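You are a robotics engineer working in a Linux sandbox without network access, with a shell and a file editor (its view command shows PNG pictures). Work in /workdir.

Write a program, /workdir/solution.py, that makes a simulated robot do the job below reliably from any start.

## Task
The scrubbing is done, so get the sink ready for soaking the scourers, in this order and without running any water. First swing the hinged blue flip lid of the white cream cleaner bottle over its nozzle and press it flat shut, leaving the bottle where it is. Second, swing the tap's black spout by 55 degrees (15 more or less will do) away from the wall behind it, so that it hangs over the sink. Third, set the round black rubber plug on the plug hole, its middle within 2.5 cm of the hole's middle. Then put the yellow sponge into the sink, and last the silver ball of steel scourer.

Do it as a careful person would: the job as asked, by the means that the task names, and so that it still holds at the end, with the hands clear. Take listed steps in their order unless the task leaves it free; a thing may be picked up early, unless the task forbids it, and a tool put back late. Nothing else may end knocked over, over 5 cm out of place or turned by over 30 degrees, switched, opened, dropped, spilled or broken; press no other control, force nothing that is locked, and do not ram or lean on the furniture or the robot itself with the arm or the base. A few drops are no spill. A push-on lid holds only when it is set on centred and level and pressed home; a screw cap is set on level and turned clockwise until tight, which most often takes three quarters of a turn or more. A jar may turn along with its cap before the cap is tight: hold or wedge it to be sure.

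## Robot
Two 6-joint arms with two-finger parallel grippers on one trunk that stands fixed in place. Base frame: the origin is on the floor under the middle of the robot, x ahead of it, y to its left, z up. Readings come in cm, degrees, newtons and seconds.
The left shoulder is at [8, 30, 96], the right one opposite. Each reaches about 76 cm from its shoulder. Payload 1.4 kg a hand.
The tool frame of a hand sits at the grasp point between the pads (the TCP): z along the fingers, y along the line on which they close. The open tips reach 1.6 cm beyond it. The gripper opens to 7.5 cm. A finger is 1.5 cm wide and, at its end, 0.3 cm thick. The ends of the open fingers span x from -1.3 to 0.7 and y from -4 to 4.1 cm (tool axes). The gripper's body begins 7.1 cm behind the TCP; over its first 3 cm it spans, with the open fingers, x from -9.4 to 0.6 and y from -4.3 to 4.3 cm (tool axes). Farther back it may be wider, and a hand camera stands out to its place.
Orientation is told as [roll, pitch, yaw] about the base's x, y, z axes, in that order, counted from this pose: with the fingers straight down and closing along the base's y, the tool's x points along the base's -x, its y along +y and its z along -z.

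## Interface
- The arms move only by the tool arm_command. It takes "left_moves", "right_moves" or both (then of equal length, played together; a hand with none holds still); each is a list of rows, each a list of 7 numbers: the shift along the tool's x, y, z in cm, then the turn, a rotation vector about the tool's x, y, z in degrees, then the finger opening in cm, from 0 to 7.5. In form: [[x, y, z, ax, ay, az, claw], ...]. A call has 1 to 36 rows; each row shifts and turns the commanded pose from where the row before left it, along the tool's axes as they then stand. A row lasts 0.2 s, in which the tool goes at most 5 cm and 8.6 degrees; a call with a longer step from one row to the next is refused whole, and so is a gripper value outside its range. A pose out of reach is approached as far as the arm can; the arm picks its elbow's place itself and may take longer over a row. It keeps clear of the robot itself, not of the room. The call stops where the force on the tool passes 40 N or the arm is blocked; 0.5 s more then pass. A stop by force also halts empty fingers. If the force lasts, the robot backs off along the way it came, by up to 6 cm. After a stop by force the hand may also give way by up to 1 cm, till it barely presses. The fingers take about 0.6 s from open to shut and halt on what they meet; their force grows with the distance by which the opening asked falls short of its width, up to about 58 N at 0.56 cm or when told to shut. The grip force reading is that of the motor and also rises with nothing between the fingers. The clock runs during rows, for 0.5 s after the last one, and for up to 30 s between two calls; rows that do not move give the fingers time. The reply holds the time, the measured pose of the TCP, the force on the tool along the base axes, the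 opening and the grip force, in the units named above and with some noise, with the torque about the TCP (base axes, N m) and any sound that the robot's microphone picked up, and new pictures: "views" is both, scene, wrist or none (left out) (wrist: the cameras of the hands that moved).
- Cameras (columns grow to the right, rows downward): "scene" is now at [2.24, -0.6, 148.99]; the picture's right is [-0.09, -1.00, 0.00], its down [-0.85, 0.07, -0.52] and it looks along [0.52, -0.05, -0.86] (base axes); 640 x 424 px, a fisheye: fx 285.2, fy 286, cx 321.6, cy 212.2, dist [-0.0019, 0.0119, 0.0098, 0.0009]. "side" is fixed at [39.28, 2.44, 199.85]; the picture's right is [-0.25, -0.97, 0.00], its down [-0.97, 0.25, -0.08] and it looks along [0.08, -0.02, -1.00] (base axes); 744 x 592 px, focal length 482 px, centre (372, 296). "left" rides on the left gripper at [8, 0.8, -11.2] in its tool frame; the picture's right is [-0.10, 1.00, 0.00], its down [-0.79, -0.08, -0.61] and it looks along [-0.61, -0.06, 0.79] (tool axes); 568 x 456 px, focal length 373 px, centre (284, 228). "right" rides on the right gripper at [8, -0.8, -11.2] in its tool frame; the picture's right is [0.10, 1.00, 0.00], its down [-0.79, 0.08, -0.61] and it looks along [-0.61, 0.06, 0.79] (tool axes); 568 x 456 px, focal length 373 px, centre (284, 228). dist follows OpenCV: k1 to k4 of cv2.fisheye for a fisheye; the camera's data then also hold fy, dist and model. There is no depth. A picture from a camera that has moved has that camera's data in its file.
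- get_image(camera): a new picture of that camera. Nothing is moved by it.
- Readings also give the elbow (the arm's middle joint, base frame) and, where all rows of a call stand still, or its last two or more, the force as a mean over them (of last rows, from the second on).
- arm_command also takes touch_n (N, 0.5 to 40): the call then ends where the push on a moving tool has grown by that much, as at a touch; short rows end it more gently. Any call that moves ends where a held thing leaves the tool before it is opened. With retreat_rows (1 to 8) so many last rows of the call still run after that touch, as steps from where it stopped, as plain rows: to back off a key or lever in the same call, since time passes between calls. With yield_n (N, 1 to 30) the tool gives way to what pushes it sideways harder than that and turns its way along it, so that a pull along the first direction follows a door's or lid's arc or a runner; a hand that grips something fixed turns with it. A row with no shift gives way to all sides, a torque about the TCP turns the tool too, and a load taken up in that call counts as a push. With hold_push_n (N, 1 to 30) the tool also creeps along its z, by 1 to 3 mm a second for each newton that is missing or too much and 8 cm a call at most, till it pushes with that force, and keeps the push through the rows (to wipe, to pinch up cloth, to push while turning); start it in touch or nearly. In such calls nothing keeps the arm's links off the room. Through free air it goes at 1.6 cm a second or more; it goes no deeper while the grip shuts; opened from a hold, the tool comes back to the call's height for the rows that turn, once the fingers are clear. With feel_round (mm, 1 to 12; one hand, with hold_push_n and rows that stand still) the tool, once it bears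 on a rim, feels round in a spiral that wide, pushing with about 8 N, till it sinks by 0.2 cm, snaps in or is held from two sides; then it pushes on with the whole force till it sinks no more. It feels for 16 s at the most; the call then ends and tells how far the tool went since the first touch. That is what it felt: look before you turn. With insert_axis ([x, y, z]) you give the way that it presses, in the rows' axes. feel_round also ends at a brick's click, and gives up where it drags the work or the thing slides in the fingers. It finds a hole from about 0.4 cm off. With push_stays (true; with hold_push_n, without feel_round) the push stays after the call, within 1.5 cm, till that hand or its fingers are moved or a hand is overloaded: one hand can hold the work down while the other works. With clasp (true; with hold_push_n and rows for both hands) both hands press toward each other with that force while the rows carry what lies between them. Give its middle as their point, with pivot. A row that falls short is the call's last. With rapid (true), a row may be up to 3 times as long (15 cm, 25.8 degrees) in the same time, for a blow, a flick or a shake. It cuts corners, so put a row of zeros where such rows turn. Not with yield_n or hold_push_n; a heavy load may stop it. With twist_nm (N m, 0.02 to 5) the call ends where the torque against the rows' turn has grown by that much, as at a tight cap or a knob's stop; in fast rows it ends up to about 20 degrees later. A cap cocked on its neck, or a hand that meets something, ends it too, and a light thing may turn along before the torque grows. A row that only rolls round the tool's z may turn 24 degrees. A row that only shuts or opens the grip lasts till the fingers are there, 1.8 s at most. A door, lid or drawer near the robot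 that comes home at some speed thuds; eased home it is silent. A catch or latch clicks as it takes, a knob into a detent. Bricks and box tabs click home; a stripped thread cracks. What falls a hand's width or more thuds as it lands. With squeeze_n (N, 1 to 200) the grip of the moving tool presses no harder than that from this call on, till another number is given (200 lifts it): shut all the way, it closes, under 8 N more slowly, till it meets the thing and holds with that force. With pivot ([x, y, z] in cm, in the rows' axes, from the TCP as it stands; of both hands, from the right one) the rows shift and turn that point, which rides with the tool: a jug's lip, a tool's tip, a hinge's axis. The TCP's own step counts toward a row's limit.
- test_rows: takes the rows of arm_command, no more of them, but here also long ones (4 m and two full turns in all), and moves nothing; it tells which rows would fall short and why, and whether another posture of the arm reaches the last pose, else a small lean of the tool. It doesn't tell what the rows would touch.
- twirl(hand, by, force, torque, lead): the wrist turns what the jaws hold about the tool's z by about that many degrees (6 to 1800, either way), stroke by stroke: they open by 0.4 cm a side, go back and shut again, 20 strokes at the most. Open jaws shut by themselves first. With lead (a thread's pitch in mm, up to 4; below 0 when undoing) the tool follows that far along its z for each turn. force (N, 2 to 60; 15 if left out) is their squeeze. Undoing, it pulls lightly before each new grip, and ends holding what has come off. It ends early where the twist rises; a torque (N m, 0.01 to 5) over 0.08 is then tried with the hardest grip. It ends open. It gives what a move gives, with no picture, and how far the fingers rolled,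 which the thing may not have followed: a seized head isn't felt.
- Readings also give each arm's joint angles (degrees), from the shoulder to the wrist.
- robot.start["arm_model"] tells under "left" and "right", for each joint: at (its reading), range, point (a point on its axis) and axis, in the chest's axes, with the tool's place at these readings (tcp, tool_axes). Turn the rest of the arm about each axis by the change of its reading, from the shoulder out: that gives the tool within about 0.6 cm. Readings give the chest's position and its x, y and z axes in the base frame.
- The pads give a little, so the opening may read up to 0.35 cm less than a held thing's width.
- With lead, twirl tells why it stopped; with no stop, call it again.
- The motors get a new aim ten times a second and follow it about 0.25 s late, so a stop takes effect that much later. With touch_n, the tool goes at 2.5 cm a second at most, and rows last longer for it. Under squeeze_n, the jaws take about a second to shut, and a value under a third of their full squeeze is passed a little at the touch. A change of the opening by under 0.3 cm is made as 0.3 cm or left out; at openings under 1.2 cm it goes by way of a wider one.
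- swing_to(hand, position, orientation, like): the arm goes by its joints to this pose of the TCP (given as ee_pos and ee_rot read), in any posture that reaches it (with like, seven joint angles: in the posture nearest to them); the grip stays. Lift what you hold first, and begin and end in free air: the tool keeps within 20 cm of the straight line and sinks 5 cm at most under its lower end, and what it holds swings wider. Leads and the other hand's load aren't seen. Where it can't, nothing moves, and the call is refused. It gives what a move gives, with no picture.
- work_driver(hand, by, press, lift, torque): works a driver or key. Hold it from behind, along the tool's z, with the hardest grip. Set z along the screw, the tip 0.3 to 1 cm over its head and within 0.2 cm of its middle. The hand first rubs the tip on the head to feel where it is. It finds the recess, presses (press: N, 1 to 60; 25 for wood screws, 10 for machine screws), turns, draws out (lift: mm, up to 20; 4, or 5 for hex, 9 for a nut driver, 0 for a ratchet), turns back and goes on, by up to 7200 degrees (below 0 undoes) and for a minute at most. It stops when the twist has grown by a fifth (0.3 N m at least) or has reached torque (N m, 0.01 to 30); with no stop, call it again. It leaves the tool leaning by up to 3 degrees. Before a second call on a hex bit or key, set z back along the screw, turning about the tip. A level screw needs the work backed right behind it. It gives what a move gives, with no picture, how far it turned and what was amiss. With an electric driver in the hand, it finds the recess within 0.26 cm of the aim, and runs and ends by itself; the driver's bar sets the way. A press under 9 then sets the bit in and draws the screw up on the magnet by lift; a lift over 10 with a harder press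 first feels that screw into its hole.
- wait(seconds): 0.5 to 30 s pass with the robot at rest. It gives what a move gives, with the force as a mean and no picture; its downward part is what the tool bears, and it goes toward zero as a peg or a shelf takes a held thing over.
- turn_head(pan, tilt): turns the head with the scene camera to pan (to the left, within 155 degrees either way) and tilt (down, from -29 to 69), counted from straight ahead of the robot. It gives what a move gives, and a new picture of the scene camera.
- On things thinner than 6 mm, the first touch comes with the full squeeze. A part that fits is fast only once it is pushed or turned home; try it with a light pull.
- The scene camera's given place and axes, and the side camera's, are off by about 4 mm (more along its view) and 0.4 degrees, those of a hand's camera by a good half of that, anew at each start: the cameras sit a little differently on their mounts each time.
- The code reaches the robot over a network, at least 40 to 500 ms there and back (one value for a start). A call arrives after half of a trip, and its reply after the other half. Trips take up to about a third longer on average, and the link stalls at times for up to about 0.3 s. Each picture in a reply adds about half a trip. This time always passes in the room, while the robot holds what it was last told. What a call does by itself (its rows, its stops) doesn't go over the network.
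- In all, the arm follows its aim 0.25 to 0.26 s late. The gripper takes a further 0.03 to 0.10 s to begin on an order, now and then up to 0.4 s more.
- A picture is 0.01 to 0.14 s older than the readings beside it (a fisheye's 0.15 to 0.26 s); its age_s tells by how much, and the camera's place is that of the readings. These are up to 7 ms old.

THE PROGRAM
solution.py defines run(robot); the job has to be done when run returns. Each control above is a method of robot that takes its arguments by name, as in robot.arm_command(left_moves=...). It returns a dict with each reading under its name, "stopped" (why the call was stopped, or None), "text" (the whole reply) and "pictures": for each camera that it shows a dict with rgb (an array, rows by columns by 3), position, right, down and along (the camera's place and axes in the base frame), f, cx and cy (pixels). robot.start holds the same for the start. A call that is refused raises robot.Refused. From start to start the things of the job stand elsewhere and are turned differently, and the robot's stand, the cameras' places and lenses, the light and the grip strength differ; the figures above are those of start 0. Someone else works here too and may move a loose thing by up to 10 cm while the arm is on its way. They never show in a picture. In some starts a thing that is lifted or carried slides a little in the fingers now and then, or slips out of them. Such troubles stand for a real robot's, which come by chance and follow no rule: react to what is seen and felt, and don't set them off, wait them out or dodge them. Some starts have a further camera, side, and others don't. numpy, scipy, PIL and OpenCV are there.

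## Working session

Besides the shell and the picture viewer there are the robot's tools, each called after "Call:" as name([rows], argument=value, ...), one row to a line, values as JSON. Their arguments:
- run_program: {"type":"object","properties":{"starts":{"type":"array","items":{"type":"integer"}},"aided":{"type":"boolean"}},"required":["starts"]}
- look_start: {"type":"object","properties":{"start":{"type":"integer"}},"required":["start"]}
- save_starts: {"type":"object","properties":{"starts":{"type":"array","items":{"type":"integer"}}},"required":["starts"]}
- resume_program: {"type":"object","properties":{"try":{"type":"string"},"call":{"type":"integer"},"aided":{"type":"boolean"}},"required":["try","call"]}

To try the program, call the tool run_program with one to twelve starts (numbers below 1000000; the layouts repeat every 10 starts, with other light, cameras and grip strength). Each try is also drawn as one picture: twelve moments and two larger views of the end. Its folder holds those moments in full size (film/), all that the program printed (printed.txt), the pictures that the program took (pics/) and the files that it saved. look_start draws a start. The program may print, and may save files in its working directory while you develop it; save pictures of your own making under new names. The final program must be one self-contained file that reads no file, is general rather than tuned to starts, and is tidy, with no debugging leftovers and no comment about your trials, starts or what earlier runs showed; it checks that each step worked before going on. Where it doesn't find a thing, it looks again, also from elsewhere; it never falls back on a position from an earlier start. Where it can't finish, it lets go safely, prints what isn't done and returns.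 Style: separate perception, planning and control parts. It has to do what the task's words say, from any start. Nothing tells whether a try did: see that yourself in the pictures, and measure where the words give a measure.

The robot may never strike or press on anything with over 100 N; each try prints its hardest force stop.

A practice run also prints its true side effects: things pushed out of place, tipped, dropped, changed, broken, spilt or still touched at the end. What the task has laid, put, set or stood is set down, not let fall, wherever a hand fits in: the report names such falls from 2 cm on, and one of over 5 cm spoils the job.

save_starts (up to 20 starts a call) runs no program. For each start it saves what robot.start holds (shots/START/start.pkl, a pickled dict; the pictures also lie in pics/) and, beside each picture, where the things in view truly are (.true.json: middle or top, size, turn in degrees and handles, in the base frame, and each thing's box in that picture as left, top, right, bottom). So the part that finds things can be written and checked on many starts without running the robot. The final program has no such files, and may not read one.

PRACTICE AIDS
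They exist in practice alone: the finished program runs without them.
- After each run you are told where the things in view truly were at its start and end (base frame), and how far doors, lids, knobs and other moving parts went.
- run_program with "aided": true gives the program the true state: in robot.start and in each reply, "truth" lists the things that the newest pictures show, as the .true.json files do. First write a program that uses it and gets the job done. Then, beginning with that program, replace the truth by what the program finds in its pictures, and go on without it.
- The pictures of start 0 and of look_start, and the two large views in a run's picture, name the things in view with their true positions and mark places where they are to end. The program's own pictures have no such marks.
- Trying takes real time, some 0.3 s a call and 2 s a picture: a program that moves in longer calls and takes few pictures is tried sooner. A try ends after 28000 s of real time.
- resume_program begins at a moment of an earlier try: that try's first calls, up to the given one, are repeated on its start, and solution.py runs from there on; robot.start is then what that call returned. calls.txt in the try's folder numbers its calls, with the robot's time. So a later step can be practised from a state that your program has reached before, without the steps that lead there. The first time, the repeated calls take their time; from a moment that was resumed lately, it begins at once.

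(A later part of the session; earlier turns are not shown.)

```bash
cd /workdir && cat src/60_job.py
```

```text
# ======================================================================================
# The job
# ======================================================================================

BOTTLE_TOLERANCE = 1.0
SPOUT_SWING, SPOUT_TOLERANCE = 55.0, 9.0
SPOUT_OVERSWING = 1.05                  # the nozzle trails the hand that carries it
PLUG_TOLERANCE = 1.5
ATTEMPTS = 8


def first_found(find, cameras):
    """What a finder sees in the first picture in which it sees anything, or None."""
    return next((found for found in map(find, cameras) if found is not None), None)


class Job:
    """Each step either ends with a check that it worked, or raises a Mishap and is tried anew."""

    def __init__(self, robot):
        self.hands = {side: Hand(robot, side) for side in ("left", "right")}
        self.arms = [hand.arm for hand in self.hands.values()]
        self.overview = Overview(robot, self.hands.values())
        self.kitchen = None
        self.spout_goal = None
        self.drain_view = None          # a pose of the right hand, and the plug hole as seen from it
        self.drain_seen = None
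        self.lid_shut = False
        self.set_down = set()           # the things that a hand has set down at their goals

    # ---- finding things ----

    def views(self):
        """Pictures from the head and the room, and then from a hand that is held over the unit."""
        yield from self.overview.views()
        hand = self.hands["right"]
        for target in self.kitchen.from_unit([(-6, 0, FLOOR_Z), (-14, 28, COUNTER_Z), (0, 28, COUNTER_Z)]):
            pose = plan_lookout(hand.arm, self.kitchen, target)
            if pose is not None:
                self.travel(hand, pose)
                camera = hand.look()
                yield camera.shrunk(5.0 / camera.pixels_per_cm(target))

    def survey(self):
        """Brings the places of the loose things up to date, as far as the head's camera shows them."""
        camera = next(self.overview.views())
        self.kitchen.bottle = self.kitchen.bottle or find_bottle(camera, self.kitchen)
        found = {name: find(camera, self.kitchen) for name, find in FINDERS.items()}
        self.kitchen.things.update({name: thing for name, thing in found.items() if thing})
        return found

    def locate(self, what, find):
        found = first_found(lambda camera: find(camera, self.kitchen), self.views())
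        if found is None:
            raise Mishap(f"the {what} is in none of the pictures")
        return found

    def locate_thing(self, name):
        self.kitchen.things[name] = self.survey()[name] or self.locate(name, FINDERS[name])
        return self.kitchen.things[name]

    @staticmethod
    def inspect(hand, what, fit, *expected):
        """A close look with the hand's camera at something that should lie before it."""
        found = first_found(lambda _: fit(hand.look(), *expected), range(2))
        if found is None:
            raise Mishap(f"the hand's camera doesn't show the {what} where it was")
        return found

    def find_again(self, hand, thing, span):
        """A thing as the hand's camera has it, provided it is still about where it was."""
        seen = self.inspect(hand, thing.name, FITTERS[thing.name], thing, span)
        if apart(seen.base, thing.base) > 1.3 * span:
            raise Mishap(f"the {thing.name} is no longer where it was")
        return seen

    # ---- getting about ----

    def travel(self, hand, goal, opening=None):
        """Goes to a pose by a clear way; the fingers are set first."""
        if opening is not None and opening != hand.opening:
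            hand.set_fingers(opening)
        load = (hand.load.spheres, (hand.load.name,)) if hand.load else ()
        way = plan_way(hand.arm, self.kitchen, hand.pose, goal, max(hand.gap, 3.0), *load)
        if way is None:
            raise Mishap("there is no clear way for the arm")
        hand.follow(way, 1.8 if hand.load else 2.5)

    def park(self):
        """Takes both hands out of the way; a hand that is hemmed in first draws back."""
        for hand in self.hands.values():
            for _ in range(4):
                if pose_gap(hand.pose, rest_pose(hand.arm)) < 4.0:
                    break
                try:
                    self.travel(hand, rest_pose(hand.arm))
                except Mishap:
                    hand.follow([backed_off(hand.goal, 2.5, 1.5)], 1.0)

    def let_go(self):
        """After a mishap: lowers a load onto what lies beneath it, and opens the fingers."""
        for hand in self.hands.values():
            if hand.holds_load():
                with suppress(Mishap):
                    hand.lower(free_drop(self.kitchen, hand.load, hand.pose))
                hand.set_fingers(GRIPS[hand.load.name].opening)
            elif hand.opening == 0.0:
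                hand.set_fingers(4.0)
            hand.load = None

    # ---- the steps ----

    def get_ready(self):
        self.kitchen = first_found(find_unit, self.overview.views())
        if self.kitchen is None:
            raise Mishap("the sink is in none of the pictures")
        self.survey()
        self.park()
        self.kitchen = first_found(find_unit, self.overview.views()) or self.kitchen
        self.survey()
        for hand in self.hands.values():
            if not hand.calibrate():
                hand.follow([rest_pose(hand.arm) + [0, 0, 0, 0, 15]])
                hand.calibrate()
        away_from_wall = np.sign(wrap(self.kitchen.yaw + 180.0 - self.kitchen.spout.yaw))
        self.spout_goal = self.kitchen.spout.yaw + SPOUT_SWING * away_from_wall

    def fold_lid(self, hand, bottle, poses):
        """Pushes the lid over in short strokes, and gives way as soon as the bottle goes along."""
        passed = [poses["beside"], poses["behind"]]
        hand.follow(passed, 0.7)
        sweep = poses["sweep"]
        for stroke in ([(poses["behind"] + sweep[0]) / 2], sweep[:2], sweep[2:4], sweep[4:6]):
            hand.follow(stroke, 0.5)
            seen = fit_bottle(hand.look(), bottle)
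            if seen is None or (bottle.top - seen.top) @ heading(bottle.yaw) > BOTTLE_TOLERANCE:
                hand.follow(passed[::-1], 0.5)
                raise Mishap("the bottle's cap doesn't stay in its place")
            self.kitchen.bottle.angle = min(seen.angle, OPEN_LID)
            passed += stroke
        hand.follow(sweep[6:], 0.5)

    def shut_lid(self):
        if self.lid_shut:
            return
        bottle = self.kitchen.bottle = self.locate("cleaner", find_bottle)
        plan = plan_lid(self.arms, self.kitchen)
        if plan is None:
            raise Mishap("the lid is out of reach")
        hand, stance = self.hands[plan[0]], plan[1:]
        self.travel(hand, lid_poses(bottle, *stance)["view"], FULL_OPENING)
        bottle = self.inspect(hand, "cap", fit_bottle, bottle)
        hand.clicked = False
        for depth in (1.2, 1.6, 2.0):
            hand.follow([lid_poses(bottle, *stance)["beside"]], 1.2)
            if bottle.angle > 70.0:
                bottle = self.inspect(hand, "cap", fit_bottle, bottle)
            poses = lid_poses(bottle, *stance)
            self.fold_lid(hand, bottle, poses)
            while not hand.clicked and hand.goal[2] > poses["sweep"][-1][2] - depth:
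                hand.move_by(-0.3 * UP)
            hand.follow([*poses["clear"], poses["view"]], 1.2)
            bottle = self.inspect(hand, "cap", fit_bottle, bottle)
            self.kitchen.bottle.angle = bottle.angle
            self.lid_shut = bottle.angle < 12.0 if hand.clicked else bottle.angle < 3.0 and depth == 2.0
            if self.lid_shut:
                return
        raise Mishap(f"the lid still stands {bottle.angle:.0f} degrees open")

    def spout_error(self):
        self.kitchen.spout = self.locate("spout", find_spout)
        return wrap(self.spout_goal - self.kitchen.spout.yaw)

    def swing_spout(self):
        swing = self.spout_error()
        if abs(swing) < SPOUT_TOLERANCE:
            return
        swing *= SPOUT_OVERSWING
        spout, plan = self.kitchen.spout, plan_spout(self.arms, self.kitchen, swing)
        if plan is None:
            raise Mishap("the spout is out of reach")
        hand, poses = self.hands[plan[0]], spout_poses(spout, swing, *plan[1:])
        self.travel(hand, backed_off(poses[0], 7.0), 6.0)
        for back in (3.5, 0.0):
            error = self.inspect(hand, "nozzle", fit_nozzle, spout) - spout.nozzle(np.mean(NOZZLE_Z))
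            spout = replace(spout, pivot=spout.pivot + error)
            poses = spout_poses(spout, swing, *plan[1:])
            hand.follow([backed_off(poses[0], back)], 0.8)
        hand.set_fingers(0.0, 20)
        try:
            if abs(hand.gap - 2 * NOZZLE_RADIUS) > 0.8:
                raise Mishap("the fingers didn't shut on the nozzle")
            hand.follow(poses[1:], 1.0)
        finally:
            self.kitchen.spout.yaw += wrap(bearing(hand.pose[:3] - spout.pivot) - spout.yaw)
            hand.set_fingers(6.0)
            hand.follow([backed_off(hand.goal, 7.0)], 1.2)
        self.park()
        swing = self.spout_error()
        if abs(swing) >= SPOUT_TOLERANCE:
            raise Mishap(f"the spout is still {abs(swing):.0f} degrees from its goal")

    def pick(self, thing, grasp):
        """Looks anew at each stage of the approach, since the thing may have been moved."""
        hand, grip = self.hands[grasp.side], GRIPS[thing.name]
        self.travel(hand, view_pose(grasp_pose(thing, grasp)), grip.opening)
        thing = self.find_again(hand, thing, 3.0)
        hand.follow([entry_pose(grasp_pose(thing, grasp))], 0.8)
        thing = self.find_again(hand, thing, 1.5)
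        pose = grasp_pose(thing, grasp)
        hand.slide_in(entry_pose(pose), pose)
        self.find_again(hand, thing, 1.5)
        hand.set_fingers(0.0, grip.squeeze)
        hand.load = Load(thing, hand.pose)
        if hand.gap < grip.least_gap:
            raise Mishap(f"the fingers have no firm hold of the {thing.name}")
        hand.follow([shifted(hand.goal, LIFT / 2 * UP), lifted_pose(hand.goal)], 0.8)
        self.check_hold(hand)
        return hand

    @staticmethod
    def check_hold(hand):
        if not hand.holds_load():
            raise Mishap(f"the {hand.load.name} has left the fingers")

    def put(self, hand, spots, error):
        """Sets the load down on one of the spots; `error` is how far off the hand finds them."""
        load = hand.load
        plan = plan_place(hand.arm, self.kitchen, load, spots)
        if plan is None:
            raise Mishap(f"there is no room to set the {load.name} down")
        spot, yaw, tilt = plan
        pose = load.pose_for(spot + error, yaw, tilt)
        self.travel(hand, shifted(pose, LIFT * UP))
        hand.follow([shifted(pose, 1.5 * UP)], 0.7)
        self.check_hold(hand)
        hand.lower(1.7)
        hand.set_fingers(GRIPS[load.name].opening)
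        hand.load = None
        self.kitchen.things[load.name] = Thing(load.name, spot)
        hand.follow([entry_pose(hand.goal), view_pose(hand.goal)], 0.8)

    def transfer(self, thing):
        """Takes a thing to its goal; one that only the left hand reaches is first brought nearer."""
        plan = plan_transfer(self.arms, self.kitchen, thing)
        if plan is None:
            raise Mishap(f"the {thing.name} is out of reach")
        grasp, direct = plan
        self.set_down.discard(thing.name)
        hand = self.pick(thing, grasp)
        if direct:
            self.put(hand, goal_spots(self.kitchen, thing.name), self.drain_seen - self.kitchen.drain)
            self.set_down.add(thing.name)
        else:
            self.put(hand, counter_spots(self.kitchen, thing.name), np.zeros(3))
            raise Mishap(f"the {thing.name} had to be brought nearer to the right hand")

    def sight_drain(self):
        """Finds the plug hole with the right hand's camera, while nothing covers it."""
        hand, drain = self.hands["right"], self.kitchen.drain
        self.drain_view = plan_drain_view(hand.arm, self.kitchen)
        if self.drain_view is None:
            raise Mishap("the plug hole is out of reach")
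        self.travel(hand, self.drain_view, FULL_OPENING)
        self.drain_seen = self.inspect(hand, "plug hole", fit_drain, drain)
        self.park()

    def plug_error(self):
        """How far the plug's middle is from the hole's, both seen from the same pose."""
        hand = self.hands["right"]
        self.travel(hand, self.drain_view, FULL_OPENING)
        plug = self.inspect(hand, "plug", fit_plug, Thing("plug", self.drain_seen + 0.5 * UP), 3.0)
        return apart(plug.base, self.drain_seen)

    def set_plug(self):
        if self.drain_seen is None:
            self.sight_drain()
        plug = self.locate_thing("plug")
        if "plug" in self.set_down and np.linalg.norm(plug.base - self.kitchen.drain) < PLUG_TOLERANCE:
            return
        if "plug" not in self.set_down or apart(plug.base, self.kitchen.drain) > 3.0:
            self.transfer(plug)
        error = self.plug_error()
        if error > PLUG_TOLERANCE:
            self.set_down.discard("plug")
            raise Mishap(f"the plug lies {error:.1f} cm beside the hole")

    def lay_in_sink(self, name):
        """A thing that has slipped into the bowl is taken up again and set down, if a hand gets at it."""
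        thing = self.locate_thing(name)
        if self.kitchen.in_bowl(thing) and (name in self.set_down or not plan_transfer(self.arms, self.kitchen, thing)):
            return
        self.transfer(thing)
        self.park()
        if not self.kitchen.in_bowl(self.locate_thing(name)):
            raise Mishap(f"the {name} lies outside the sink")

    def carry_out(self, step):
        """Tries a step until it works; tells whether it did."""
        for _ in range(ATTEMPTS):
            try:
                if self.kitchen:
                    self.park()
                step()
                return True
            except Mishap as mishap:
                print(f"Starting the step anew: {mishap}")
                self.let_go()
        return False


def run(robot):
    job = Job(robot)
    steps = [("shut the cleaner's lid", job.shut_lid),
             ("swing the spout over the sink", job.swing_spout),
             ("set the plug on the plug hole", job.set_plug),
             ("put the sponge into the sink", partial(job.lay_in_sink, "sponge")),
             ("put the steel scourer into the sink", partial(job.lay_in_sink, "scourer"))]
    left = steps
    if job.carry_out(job.get_ready):
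        for _ in range(2):              # the second round checks that all still holds, and mends what doesn't
            left = list(dropwhile(lambda step: job.carry_out(step[1]), steps))
            if left:
                break
        with suppress(Mishap):
            job.park()
    print("Not done: " + "; ".join(words for words, _ in left) if left else "All done.")
```

```bash
cd /workdir && cat src/40_planning.py src/45_plans.py
```

```text
# ======================================================================================
# Planning
# ======================================================================================

WANTED_GAP = 3.5                        # room between the arm and anything else, where it can be had
LEAST_SLACK = 0.9                       # reach that is kept in hand for corrections
FULL_OPENING = 7.5
LIFT = 4.0                              # a thing is raised and lowered straight over this height


class ArmModel:
    """Closed-form kinematics of one arm, and the spheres that cover it."""

    def __init__(self, description, chest, side):
        points = np.array(description["point"]) + chest
        axes = np.array(description["tool_axes"])
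        wrist = points[6] + axes[2] * ((points[5] - points[6]) @ axes[2])
        self.side = side
        self.foot = points[0] * [1, 1, 0]
        self.shoulder = np.array([apart(points[1], points[0]), points[1][2]])
        self.upper = np.linalg.norm(points[3] - points[1])
        self.fore = np.linalg.norm(points[4] - points[3])
        self.link = np.linalg.norm(wrist - points[4])
        self.wrist_in_tool = axes @ (wrist - chest - description["tcp"])
        self.ranges = np.delete(description["range"], 2, axis=0)
        bend = np.arccos((points[3] - points[1]) @ (points[4] - points[3]) / (self.upper * self.fore))
        self.crank = description["at"][3] - np.degrees(bend)

    def facing(self, point):
        return float(bearing(np.asarray(point)[:3] - self.foot))

    def chain(self, poses):
        """The joints' angles; a point on the axis and the axis of the first four; the reach to spare."""
        axes = tool_axes(poses)
        wrist = poses[..., :3] + axes @ self.wrist_in_tool
        swing = bearing(wrist - self.foot)
        out, across = heading(swing), heading(swing + 90.0)
        fingers = axes[..., 2]
        pitch = np.arctan2(np.sum(fingers * out, -1), fingers[..., 2]) % (2 * np.pi)
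        link = np.sin(pitch)[..., None] * out + np.cos(pitch)[..., None] * UP
        shoulder, end = self.foot + self.shoulder[0] * out + self.shoulder[1] * UP, wrist - self.link * link
        span = np.linalg.norm(end - shoulder, axis=-1)

        def corner(a, b, opposite):
            return np.arccos(np.clip((a ** 2 + b ** 2 - opposite ** 2) / (2 * a * b), -1, 1))

        lean = np.arctan2(np.sum((end - shoulder) * out, -1), (end - shoulder)[..., 2])
        lean -= corner(self.upper, span, self.fore)
        bend = np.pi - corner(self.upper, self.fore, span) + np.radians(self.crank)
        nod = np.pi / 2 + np.arcsin(np.clip(np.sum(fingers * across, -1), -1, 1))
        roll = np.pi - np.arccos(np.clip(np.sum(np.cross(link, across) * axes[..., 0], -1), -1, 1))
        angles = np.degrees(np.stack([np.radians(swing), lean, bend, pitch - lean - bend, nod, roll], axis=-1))
        elbow = shoulder + self.upper * (np.sin(lean)[..., None] * out + np.cos(lean)[..., None] * UP)
        return (angles, np.stack([self.foot + 0 * end, shoulder, elbow, end], axis=-2),
                np.stack([UP + 0 * end, across, across, across], axis=-2), self.upper + self.fore - span)

    def slack(self, poses):
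        """How far the arm is from full stretch in cm, or from a joint's end in steps of 5 degrees."""
        angles, _, _, spare = self.chain(poses)
        margins = np.minimum(angles - self.ranges[:, 0], self.ranges[:, 1] - angles)
        return np.minimum(spare, margins[..., 1:].min(axis=-1) / 5.0)

    def cover(self, poses, opening, load):
        """Spheres over hand, arm and load (x, y, z, radius in the tool frame)."""
        rows = [(*self.wrist_in_tool, 4.0), (-4.4, 0, -12.5, 3.6), (2.0, 0, -14, 1.2), (5.0, 0, -13, 1.2),
                (8.6, 0.8 if self.side == "left" else -0.8, -12, 2.0), *load]
        for s in (-1, 1):
            y = s * opening / 2
            rows += [(-0.3, y + 0.2 * s, 0.9, 0.6), (-0.8, y + 0.5 * s, -2, 1.3),
                     (-1.4, y + 1.1 * s, -5, 1.9), (-4.6, y + 1.1 * s, -5.8, 1.9), (-7.8, y + 1.1 * s, -7.0, 2.1),
                     (-2.0, 2.3 * s, -9, 2.7), (-7.0, 2.3 * s, -9, 2.7)]
        rows = np.array(rows, dtype=float)
        hand = poses[..., None, :3] + np.einsum("...ij,kj->...ki", tool_axes(poses), rows[:, :3])
        _, joints, axes, _ = self.chain(poses)
        elbow, end, wrist, across = joints[..., 2:3, :], joints[..., 3:, :], hand[..., :1, :], axes[..., 3:, :]
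        share = np.linspace(0.0, 1.0, 6)[:, None]
        forearm = elbow + share * (end - elbow) + np.cross(end - elbow, across) / self.fore * np.array(
            [[0.5], [3.5], [3.5], [2.7], [1.5], [0.0]])
        motor = wrist + np.cross(wrist - end, across) / self.link * np.array([[4.0], [7.3]])
        radii = np.concatenate([rows[:, 3], [6.0, 5.0, 4.5, 4.2, 4.5, 4.8], [4.2, 4.5]])
        return np.concatenate([hand, forearm, motor], axis=-2), radii


def free_space(kitchen, points, ignore=()):
    """The distance from points to the nearest obstacle."""
    x, y, z = np.moveaxis(kitchen.to_unit(points), -1, 0)
    top = COUNTER_Z + np.clip(y - UNIT_Y[1], 0.0, 2.0)
    q = np.stack([kitchen.past_rim(points) + BOWL_FILLET, FLOOR_Z + BOWL_FILLET - z], axis=-1)
    cavity = BOWL_FILLET - np.linalg.norm(np.maximum(q, 0), axis=-1) - np.minimum(q.max(-1), 0)
    room = np.minimum.reduce([np.maximum.reduce([z - top, UNIT_X[0] - x, cavity]),
                              UNIT_X[1] - x, y - SIDE_WALL_Y])
    for a, b, radius in kitchen.capsules(ignore):
        share = np.clip((points - a) @ (b - a) / ((b - a) @ (b - a)), 0.0, 1.0)
        room = np.minimum(room, np.linalg.norm(points - a - share[..., None] * (b - a), axis=-1) - radius)
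    return room


def hazard(arm, kitchen, poses, opening, ignore=(), load=()):
    """A cost for each pose: it grows as room or reach runs out, and is endless where they do."""
    (centres, radii), slack = arm.cover(poses, opening, load), arm.slack(poses)
    gaps = free_space(kitchen, centres, ignore) - radii
    cost = np.sum(np.maximum(WANTED_GAP - gaps, 0.0) ** 2, axis=-1) / 4
    cost += 5 * np.sum(np.maximum(1.2 - gaps[..., radii > 1.8], 0.0) ** 2, axis=-1)
    cost += 3 * np.maximum(2.2 - slack, 0.0) ** 2
    return np.where((gaps.min(-1) < -0.3) | (slack < LEAST_SLACK), np.inf, cost)


def plan_way(arm, kitchen, start, goal, opening, load=(), ignore=()):
    """The poses of the cheapest clear way to the goal, or None."""
    nodes = [start, goal]
    for end, (back, up, lean) in product((start, goal), (
            (0, 4, 0), (0, 9, 8), (0, 16, 22), (6, 1, 0), (12, 3, 0), (8, 9, 0), (4, 15, 0))):
        nodes.append(backed_off(end, back, up) + [0, 0, 0, 0, lean])
    for radius, swing, (z, tilt) in product((27, 36, 45), (-8, 8, 24, 40, 56),
                                            ((95, 32), (102, 45), (115, 72))):
        yaw = swing if arm.side == "right" else -swing
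        nodes.append(pose_at(arm.foot + radius * heading(yaw) + z * UP, yaw, tilt))
    nodes = np.array(nodes)
    usable = np.isfinite(hazard(arm, kitchen, nodes, opening, ignore, load))
    usable[:2] = True
    nodes = nodes[usable]
    first, second = np.triu_indices(len(nodes), 1)
    length = pose_gap(nodes[first], nodes[second])
    first, second, length = (v[length < 30] for v in (first, second, length))
    share = (np.arange(10)[:, None] + 0.5) / 10
    poses = nodes[first][:, None] * (1 - share) + nodes[second][:, None] * share
    cost = hazard(arm, kitchen, poses, opening, ignore, load)
    leaving = (first == 0)[:, None] & (share.T * length[:, None] < 2.5)
    cost[leaving] = np.minimum(cost[leaving], 30.0)
    graph = np.zeros((len(nodes), len(nodes)))
    graph[first, second] = np.nan_to_num(2.0 + length * (1.0 + cost.mean(-1)), posinf=0.0)
    total, before = dijkstra(graph, directed=False, indices=0, return_predecessors=True)
    if not np.isfinite(total[1]):
        return None
    way, node = [], 1
    while node != 0:
        way.append(nodes[node])
        node = before[node]
    return way[::-1]



def cheapest(options):
    """The plan of the (cost, plan) pair that costs least, or None if none can be done."""
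    cost, plan = min(options, key=lambda option: option[0], default=(np.inf, None))
    return plan if np.isfinite(cost) else None


def rest_pose(arm):
    """Folded back and to the side, out of the head camera's view of the sink."""
    yaw = 25.0 if arm.side == "left" else -8.0
    return pose_at(arm.foot + 29 * heading(yaw) + 108 * UP, yaw, 60.0)


def plan_lookout(arm, kitchen, target):
    """A pose from which the hand's camera looks down on a point from afar, or None."""
    poses = np.array([pose_at(target, arm.facing(target) + skew, tilt)
                      for skew, tilt in product((-30, -15, 0, 15, 30), (-15, -5, 5, 15, 25))])
    poses[:, :3] += tool_axes(poses) @ [8.0, 0.0, -24.0]
    return cheapest(zip(hazard(arm, kitchen, poses, FULL_OPENING) + poses[:, 4] / 5, poses))


def lid_poses(bottle, yaw, tilt):
    """The open fingers take the lid between them; the flat inside of the far one carries it over.

    That finger's lower edge bears on the lid well away from the hinge, where a light push turns it.
    """
    back, across = heading(bottle.yaw), heading(yaw + 90.0)
    to_tcp = 1.1 * UP - np.sign(back @ across) * FULL_OPENING / 2 * across - 0.2 * heading(yaw)
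    sweep = [pose_at(bottle.on_lid(2.6, LID_THICKNESS, angle) + to_tcp, yaw, tilt)
             for angle in np.linspace(bottle.angle, 0.0, 9)]
    if bottle.angle > 70.0:
        behind = shifted(sweep[0], (2.0 + abs(back @ heading(yaw))) * back - 0.4 * UP)
    else:
        behind = shifted(sweep[0], 1.5 * back + 2.0 * UP)
    return {"view": backed_off(pose_at(bottle.top + back + 1.5 * UP, yaw, tilt), 7.5),
            "beside": backed_off(behind, 4.5), "behind": behind, "sweep": sweep,
            "clear": [shifted(sweep[-1], 3.0 * UP), backed_off(sweep[-1], 5.5, 3.0)]}


def plan_lid(arms, kitchen):
    """The arm, yaw and tilt with which to shut the lid."""
    options = []
    for arm, side, skew, tilt in product(arms, (-90, 90), range(-45, 46, 5), (75, 82, 89, 96)):
        yaw = wrap(kitchen.bottle.yaw + side + skew)
        poses = np.vstack(list(lid_poses(kitchen.bottle, yaw, tilt).values()))
        cost = hazard(arm, kitchen, poses, FULL_OPENING, ("lid",)).max() + (skew / 12) ** 2 + abs(tilt - 85) / 10
        options.append((cost + 3 * (arm.side == "left"), (arm.side, yaw, tilt)))
    return cheapest(options)


def spout_poses(spout, swing, yaw, tilt):
    """The hand holds the nozzle and carries it round, turning half as far as the spout."""
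    return [backed_off(pose_at(replace(spout, yaw=spout.yaw + turn).nozzle(102.0), yaw + turn / 2, tilt), 0.3)
            for turn in np.linspace(0.0, swing, 8)]


def plan_spout(arms, kitchen, swing):
    """The arm, yaw and tilt with which to swing the spout; its distance is unsure, so a near miss is tried."""
    options = []
    for arm, skew, tilt in product(arms, range(-30, 31, 5), range(86, 105, 3)):
        yaw = arm.facing(kitchen.spout.nozzle(0.0)) + skew
        poses = spout_poses(kitchen.spout, swing, yaw, tilt)
        poses = np.array([backed_off(pose, back) for pose in poses for back in (2.5, 7.0)])
        cost = hazard(arm, kitchen, poses, 5.0, ("spout",)).max() + (skew / 20) ** 2 + abs(tilt - 90) / 10
        cost += 3 * max(5.0 - arm.slack(poses[0]), 0.0)
        options.append((cost, (arm.side, yaw, tilt)))
    return cheapest(options)


@dataclass
class Grip:
    """For one kind of thing: the fingers' opening, their squeeze, their least gap on it, the best tilt."""
    opening: float
    squeeze: float
    least_gap: float
    tilt: float


GRIPS = {"plug": Grip(5.0, 25, 0.5, 30), "sponge": Grip(FULL_OPENING, 14, 0.5, 38),
         "scourer": Grip(FULL_OPENING, 10, 0.8, 35)}


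LAST_SPOT = (1.0, -8.5)                 # in the unit's frame, well clear of the nozzle: kept free for the scourer


@dataclass
class Grasp:
    """How a thing is taken; `corner` picks one of the sponge's corners."""
    side: str
    yaw: float
    tilt: float
    corner: int = 0


class Load:
    """A thing in the hand, as it lies there at one pose."""

    def __init__(self, thing, pose):
        self.name, self.tilt = thing.name, pose[4]
        self.offset = (thing.base - pose[:3]) @ turn_z(pose[3])
        radius, height = SIZES[thing.name]
        ring = thing.base + circle(radius - height / 2, height / 2, 6)
        self.spheres = [(*centre, height / 2) for centre in (ring - pose[:3]) @ tool_axes(pose)]

    def pose_for(self, spot, yaw, tilt):
        """The hand's pose that brings the thing to rest on a spot."""
        return pose_at(spot - turn_z(yaw) @ self.offset, yaw, tilt)


def sponge_corner(sponge, corner):
    """Where a corner of the sponge is, and the heading from it into the sponge."""
    x, y, inward = SPONGE_CORNERS[corner]
    mirror = -1 if sponge.flipped else 1
    offset = leaning(np.array([[x, mirror * y, 0.0]]) @ turn_z(sponge.yaw).T, np.array([sponge.lean]))
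    return sponge.base + offset[0, 0], wrap(sponge.yaw + mirror * inward)


def grasp_pose(thing, grasp):
    """The plug is held by its knob, the scourer round its middle, the sponge by a corner."""
    if thing.name == "sponge":
        tip, inward = sponge_corner(thing, grasp.corner)
        point = tip + 3.2 * heading(inward) - 0.5 * heading(grasp.yaw) + 2.1 * UP
    else:
        point = thing.base - 0.3 * heading(grasp.yaw) + (3.2 if thing.name == "plug" else 2.5) * UP
    return pose_at(point, grasp.yaw, grasp.tilt)


def view_pose(pose):
    """From here the hand's camera has a clear sight of what the hand will have at that pose."""
    return backed_off(pose, 6.0, 0.8)


def entry_pose(pose):
    """From here the fingers slide forward round a thing, so that they can't land on top of it."""
    return shifted(pose, 0.7 * UP - 2.8 * heading(pose[3]))


def lifted_pose(pose):
    return shifted(pose, LIFT * UP - 0.8 * heading(pose[3]))


def plan_grasp(arm, kitchen, thing):
    """The best grasp of a thing by this arm, or None."""
    grip, radial = GRIPS[thing.name], arm.facing(thing.base)
    if thing.name == "sponge":
        yaws = [(wrap(sponge_corner(thing, corner)[1] + skew), corner, (skew / 7) ** 2)
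                for corner, skew in product(range(len(SPONGE_CORNERS)), (-14, -7, 0, 7, 14))]
    else:
        yaws = [(radial + skew, 0, 0.0) for skew in range(-75, 76, 15)]
    options = []
    for (yaw, corner, cost), tilt in product(yaws, range(6, 60, 3)):
        grasp = Grasp(arm.side, yaw, tilt, corner)
        pose = grasp_pose(thing, grasp)
        poses = np.array([view_pose(pose), entry_pose(pose), pose, lifted_pose(pose)])
        if arm.slack(poses).min() >= LEAST_SLACK:
            cost += hazard(arm, kitchen, poses, grip.opening, (thing.name,)).sum()
            options.append((cost + (wrap(yaw - radial) / 35) ** 2 + ((tilt - grip.tilt) / 10) ** 2, grasp))
    return cheapest(options)


def room_around(kitchen, name, spots):
    """How far a thing at each spot would be from the other loose things."""
    return np.min([np.linalg.norm(spots - other.base, axis=-1) - SIZES[name][0] - SIZES[other.name][0]
                   for other in kitchen.things.values() if other.name != name] + [np.full(len(spots), 9.0)], axis=0)


def goal_spots(kitchen, name):
    """Where a thing may end: the plug on the plug hole, the others on the bowl's floor."""
    if name == "plug":
        return kitchen.drain[None]
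    spots = np.array([(x, y, FLOOR_Z) for x, y in product(np.arange(-7, 12, 2.0), np.arange(-8.5, 9, 2.125))])
    if name == "sponge":
        spots = spots[np.linalg.norm(spots[:, :2] - LAST_SPOT, axis=1) > SIZES[name][0] + SCOURER_RADIUS + 2.0]
    spots = kitchen.from_unit(spots)
    return spots[kitchen.past_rim(spots) < -SIZES[name][0] - 2.0]


def counter_spots(kitchen, name):
    """Where a thing may be put aside: on the near part of the drainboard, which both arms reach."""
    radius = SIZES[name][0]
    spots = kitchen.from_unit([(x, y, COUNTER_Z) for x, y in product(range(-22, -5, 3), range(22, 44, 3))])
    return spots[(kitchen.past_rim(spots) > radius) & (kitchen.to_unit(spots)[:, 0] > UNIT_X[0] + radius + 2)]


def plan_place(arm, kitchen, load, spots):
    """The best of some spots and the hand's yaw and tilt for setting a load down there, or None."""
    room = room_around(kitchen, load.name, spots)
    options = [(spot, arm.facing(spot) + skew, tilt, 4 * max(3.5 - gap, 0.0) ** 2 + (skew / 30) ** 2)
               for (spot, gap), skew, tilt in product(zip(spots, room), range(-45, 46, 15), range(10, 56, 5))
               if gap > 0.5]
    if not options:
        return None
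    poses = np.array([load.pose_for(*option[:3]) for option in options])
    opening = GRIPS[load.name].opening
    costs = (np.array([option[3] for option in options]) + ((poses[:, 4] - load.tilt) / 6) ** 2
             + hazard(arm, kitchen, shifted(poses, 0.3 * UP), opening, (load.name,))
             + hazard(arm, kitchen, shifted(poses, LIFT * UP), opening, (load.name,), load.spheres)
             + hazard(arm, kitchen, np.array([view_pose(pose) for pose in poses]), opening, (load.name,)))
    return cheapest(zip(costs, (option[:3] for option in options)))


def plan_drain_view(arm, kitchen):
    """A pose for looking at the plug hole, much like the one in which the plug is set on it."""
    stances = list(product(range(-30, 46, 15), range(20, 50, 5)))
    poses = np.array([view_pose(pose_at(kitchen.drain + 2 * UP, arm.facing(kitchen.drain) + skew, tilt))
                      for skew, tilt in stances])
    costs = [((skew - 15) / 30) ** 2 + ((tilt - GRIPS["plug"].tilt) / 6) ** 2 for skew, tilt in stances]
    return cheapest(zip(costs + hazard(arm, kitchen, poses, FULL_OPENING), poses))


def free_drop(kitchen, load, pose):
    """How far a load is above the counter or the bowl's floor."""
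    base = pose[:3] + turn_z(pose[3]) @ load.offset
    return max(base[2] - (FLOOR_Z if kitchen.past_rim(base) < 0.0 else COUNTER_Z), 0.0)


def plan_transfer(arms, kitchen, thing):
    """A grasp, and whether that hand also reaches the goal; the right hand is the nearer to the sink."""
    relay = None
    for arm in sorted(arms, key=lambda arm: arm.side != "right"):
        grasp = plan_grasp(arm, kitchen, thing)
        if grasp is None:
            continue
        load = Load(thing, grasp_pose(thing, grasp))
        if arm.side == "right" and plan_place(arm, kitchen, load, goal_spots(kitchen, thing.name)):
            return grasp, True
        if arm.side == "left" and plan_place(arm, kitchen, load, counter_spots(kitchen, thing.name)):
            relay = grasp, False
    return relay
```

```bash
cd /workdir && cat src/20_shapes.py; cat dev/hooks.py; cat build.sh
```

```text
# ======================================================================================
# Shapes: the sizes of the fixtures and of the things. Where they are is measured in each run.
# ======================================================================================

COUNTER_Z = 86.0
FLOOR_Z = 72.3                          # the bowl's floor
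DRAIN_Z = 71.9
DRAIN_RADIUS = 3.6

# The sink unit's own frame: from the plug hole, x toward the back wall, y toward the drainboard.
UNIT_X, UNIT_Y = (-26.5, 31.5), (-27.5, 52.5)
SIDE_WALL_Y = -30.0
BOWL_MIDDLE, BOWL_HALF = np.array([1.2, 0.0]), np.array([18.6, 19.3])
BOWL_CORNER, BOWL_FILLET = 8.3, 4.0
TAP_AT = np.array([22.8, 17.5, 0.0])
SPOUT_ALONG_WALL = -98.0                # the spout's heading when it is swung back
FIXTURES = [                            # capsules: end, end, radius
    ((22.8, 17.5, 86), (22.8, 17.5, 98), 2.8),      # tap body
    ((18.5, 17.5, 92), (18.5, 11.0, 98), 2.2),      # tap lever and heat knob
    ((26.4, 0.6, 86), (26.4, 0.6, 96), 4.2),        # dish spray
    ((26.4, -2.0, 105), (26.4, 4.5, 105), 2.2),     # its head
    ((23.4, -13.9, 86), (23.4, -13.9, 98), 3.0),    # hand soap
    ((27.6, 34.1, 86), (27.6, 34.1, 102), 6.0),     # cutlery holder
    ((14.5, 68.6, 90), (14.5, 68.6, 92), 11.0),     # pot
    ((6.5, 61.5, 96), (22.5, 75.5, 96), 3.5),       # its handles
]

SPOUT_SPAN, SPOUT_RADIUS, NOZZLE_RADIUS = 21.7, 0.95, 1.4
SPOUT_FOOT_Z, SPOUT_BEND_Z = 98.7, 108.3
NOZZLE_Z = (97.25, 105.75)

CAP_Z, CAP_RADIUS, CAP_HEIGHT = 106.6, 1.82, 1.3    # CAP_Z: the cap's top and the lid's hinge
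LID_THICKNESS, HINGE_OUT = 0.8, 2.0
OPEN_LID = 120.0
PLUG_RADIUS, PLUG_HEIGHT, DISC_HEIGHT, KNOB_RADIUS, KNOB_HEIGHT = 2.9, 2.65, 0.35, 0.92, 0.55
SCOURER_RADIUS, SCOURER_HEIGHT, SCOURER_SEEN_HEIGHT = 3.6, 3.4, 4.8
SPONGE_HEIGHT = 2.4
SPONGE_OUTLINE = np.array([
    (-5.5, 3.8), (-4.2, 2.6), (-3.5, 1.2), (-3.3, -0.6), (-3.7, -2.4), (-4.8, -5.1), (-3.2, -5.4),
    (0.0, -5.5), (2.8, -5.4), (4.8, -5.1), (5.4, -4.2), (4.9, -2.0), (4.4, 0.0), (4.5, 2.4),
    (4.7, 4.4), (4.0, 5.1), (1.6, 5.6), (-0.6, 5.7), (-2.8, 5.3), (-4.4, 4.6)])
SPONGE_CORNERS = [                      # x, y, and the heading from the corner into the sponge
    (-4.8, -5.1, 32.0), (-5.5, 3.8, -10.0), (5.2, -4.8, 138.0), (4.5, 4.9, -138.0)]
FINGER_OUTLINE = np.array([             # as the hand's camera sees it; tool frame, y from the pad
    (-2.51, 0.0, -1.4), (-1.48, -0.02, 0.03), (-0.77, -0.02, 0.83), (-0.19, -0.04, 1.31), (0.85, -0.07, 1.2),
    (0.98, 0.14, 1.09), (0.96, 0.28, 0.42), (0.96, 0.61, -1.44), (0.97, 0.72, -1.79), (0.97, 1.4, -3.41)])
SIZES = {"plug": (PLUG_RADIUS, PLUG_HEIGHT), "scourer": (SCOURER_RADIUS, SCOURER_HEIGHT),
         "sponge": (6.5, SPONGE_HEIGHT)}


@dataclass
class Thing:
    """A loose thing: the middle of its underside, and how it is turned."""
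    name: str
    base: np.ndarray
    yaw: float = 0.0
    flipped: bool = False
    lean: tuple = (0.0, 0.0)


@dataclass
class Bottle:
    """The cleaner: the middle of its cap's top, the heading to the hinge, the lid's angle."""
    top: np.ndarray
    yaw: float
    angle: float

    @property
    def hinge(self):
        return self.top + HINGE_OUT * heading(self.yaw)

    def on_lid(self, along, out, angle):
        """The point so far along the lid from its hinge and so far out of its rim's plane."""
        a, back = np.radians(angle), heading(self.yaw)
        return (self.hinge + along * (np.sin(a) * UP - np.cos(a) * back)
                + out * (np.cos(a) * UP + np.sin(a) * back))


@dataclass
class Spout:
    """The spout: its upright axis (at z = 0) and its heading from there."""
    pivot: np.ndarray
    yaw: float

    def nozzle(self, z):
        return self.pivot + SPOUT_SPAN * heading(self.yaw) + z * UP

    def line(self, count=13):
        """The middle line of the black tube, from the tap to the nozzle."""
        a, half = np.linspace(0.0, np.pi, count)[:, None], SPOUT_SPAN / 2
        arch = half * (1 - np.cos(a)) * heading(self.yaw) + (SPOUT_BEND_Z + half * np.sin(a)) * UP
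        return np.vstack([self.pivot + SPOUT_FOOT_Z * UP, self.pivot + arch, self.nozzle(NOZZLE_Z[1])])


@dataclass
class Kitchen:
    """What is known of the room: the plug hole, the unit's heading, and what has been seen."""
    drain: np.ndarray
    yaw: float
    spout: Spout = None
    bottle: Bottle = None
    things: dict = field(default_factory=dict)

    def to_unit(self, points):
        return (points - self.drain * [1, 1, 0]) @ turn_z(self.yaw)

    def from_unit(self, points):
        return np.asarray(points, dtype=float) @ turn_z(self.yaw).T + self.drain * [1, 1, 0]

    def past_rim(self, points):
        """How far points lie outside the bowl's rim, seen from above; below 0 inside it."""
        q = np.abs(self.to_unit(points)[..., :2] - BOWL_MIDDLE) - (BOWL_HALF - BOWL_CORNER)
        return np.linalg.norm(np.maximum(q, 0), axis=-1) + np.minimum(q.max(-1), 0) - BOWL_CORNER

    def in_bowl(self, thing):
        return bool(self.past_rim(thing.base) < -1.5 and thing.base[2] < COUNTER_Z - 6)

    def capsules(self, ignore):
        """The fixtures and the things that have been seen, but for those named, as capsules."""
        found = [(self.from_unit(a), self.from_unit(b), r) for a, b, r in FIXTURES]
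        if "spout" not in ignore:
            line = np.vstack([self.spout.line(5), self.spout.nozzle(NOZZLE_Z[0] + 1)])
            found += [(a, b, 3.0) for a, b in zip(line, line[1:])]
        if self.bottle is not None:
            top, side = self.bottle.top, heading(self.bottle.yaw + 90.0)
            found += [(top + s * side - 19 * UP, top + s * side - 8.5 * UP, 2.6) for s in (-1.7, 1.7)]
            found.append((top - 8 * UP, top - 3.5 * UP, 2.4))
            if "lid" not in ignore:
                found.append((top - UP, self.bottle.on_lid(2.5, 0.0, self.bottle.angle), 2.6))
        for thing in self.things.values():
            if thing.name not in ignore:
                radius, height = SIZES[thing.name]
                ring = thing.base + circle(radius - height / 2, height / 2, 4)
                found += [(ring[0], ring[2], height / 2 + 0.3), (ring[1], ring[3], height / 2 + 0.3)]
        return found


# ---------------- development hooks ----------------
import pickle as _pk, sys as _sys
np.set_printoptions(precision=2, suppress=True, linewidth=200)
_D = []; _T = [0.0]; _Q = []; _L = []
import builtins as _b
def _log(*a): _L.append(' '.join(str(x) for x in a))
def print(*a): _log(*a); _b.print(f'[{_T[0]:.0f}]', *a)
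_search = search
def search(*a, **k):
    r = _search(*a, **k); _Q.append(round(r[1], 2)); return r
def _short(r):
    if isinstance(r, Thing): return f"{r.base} yaw {r.yaw:.0f}{' F' if r.flipped else ''}"
    if isinstance(r, Bottle): return f"{r.top} yaw {r.yaw:.0f} angle {r.angle:.1f}"
    if isinstance(r, Spout): return f"{r.pivot} yaw {r.yaw:.1f}"
    if isinstance(r, Kitchen): return f"{r.drain} yaw {r.yaw:.1f} spout {_short(r.spout)}"
    return str(r)
def _wrap(name):
    f = globals()[name]
    def g(*a, **k):
        _Q.clear(); r = f(*a, **k)
        _log(f"  [{_T[0]:.0f}] {name} -> {_short(r)} q={_Q[-2:]}")
        if isinstance(a[0], Camera):
            c = a[0]
            _D.append((name, dict(c.__dict__, rgb=c.rgb.astype(np.uint8)), [_plain(x) for x in a[1:]], _plain(r), _T[0]))
        return r
    globals()[name] = g
    for table in (FINDERS, FITTERS):
        for key in table:
            if table[key] is f: table[key] = g
def _plain(x):
    if isinstance(x, (Thing, Bottle, Spout, Kitchen)): return (type(x).__name__, {k: _plain(v) for k, v in x.__dict__.items()})
    if isinstance(x, dict): return {k: _plain(v) for k, v in x.items()}
    return copy(x)
for _n in "find_unit find_spout find_bottle find_plug find_sponge find_scourer fit_fingers fit_bottle fit_nozzle fit_plug fit_sponge fit_scourer fit_drain plan_lid plan_spout plan_transfer plan_place plan_lookout plan_drain_view shows_sponge_at".split(): _wrap(_n)
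_rd = Hand._read
def _read(self, reply):
    _rd(self, reply); _T[0] = reply['t']
    extra = [l for l in reply.get('text', '').split('\n') if any(w in l.lower() for w in ('sound', 'click', 'thud', 'reach', 'stop'))]
    _log(f"[{reply['t']:.0f}] {self.side} {self.pose} short {self.shortfall if hasattr(self, 'goal') else ''} gap {self.gap} grip {reply[self.side + '_grasp_force']} F {reply[self.side + '_wrist_force']} {reply.get('stopped') or ''} {extra or ''}")
Hand._read = _read
_hl = Hand.holds_load
def _holds(self):
    if self.load and self.load.name == "sponge" and self.gap > EMPTY_GAP: shows_sponge_at(self.look(), self.pose[:3])
    return _hl(self)
Hand.holds_load = _holds
_run = run
def run(robot):
    try: _run(robot)
    finally: _pk.dump(_D, open('fits.pkl', 'wb')); open('log.txt', 'w').write('\n'.join(_L) + '\n')
#!/bin/bash
cd /workdir
if [ "$1" = final ]; then cat src/*.py > solution.py; else cat src/*.py dev/hooks.py "$@" > solution.py; fi
python -m pyflakes solution.py 2>/dev/null; python -c "import ast;ast.parse(open('solution.py').read())"
```

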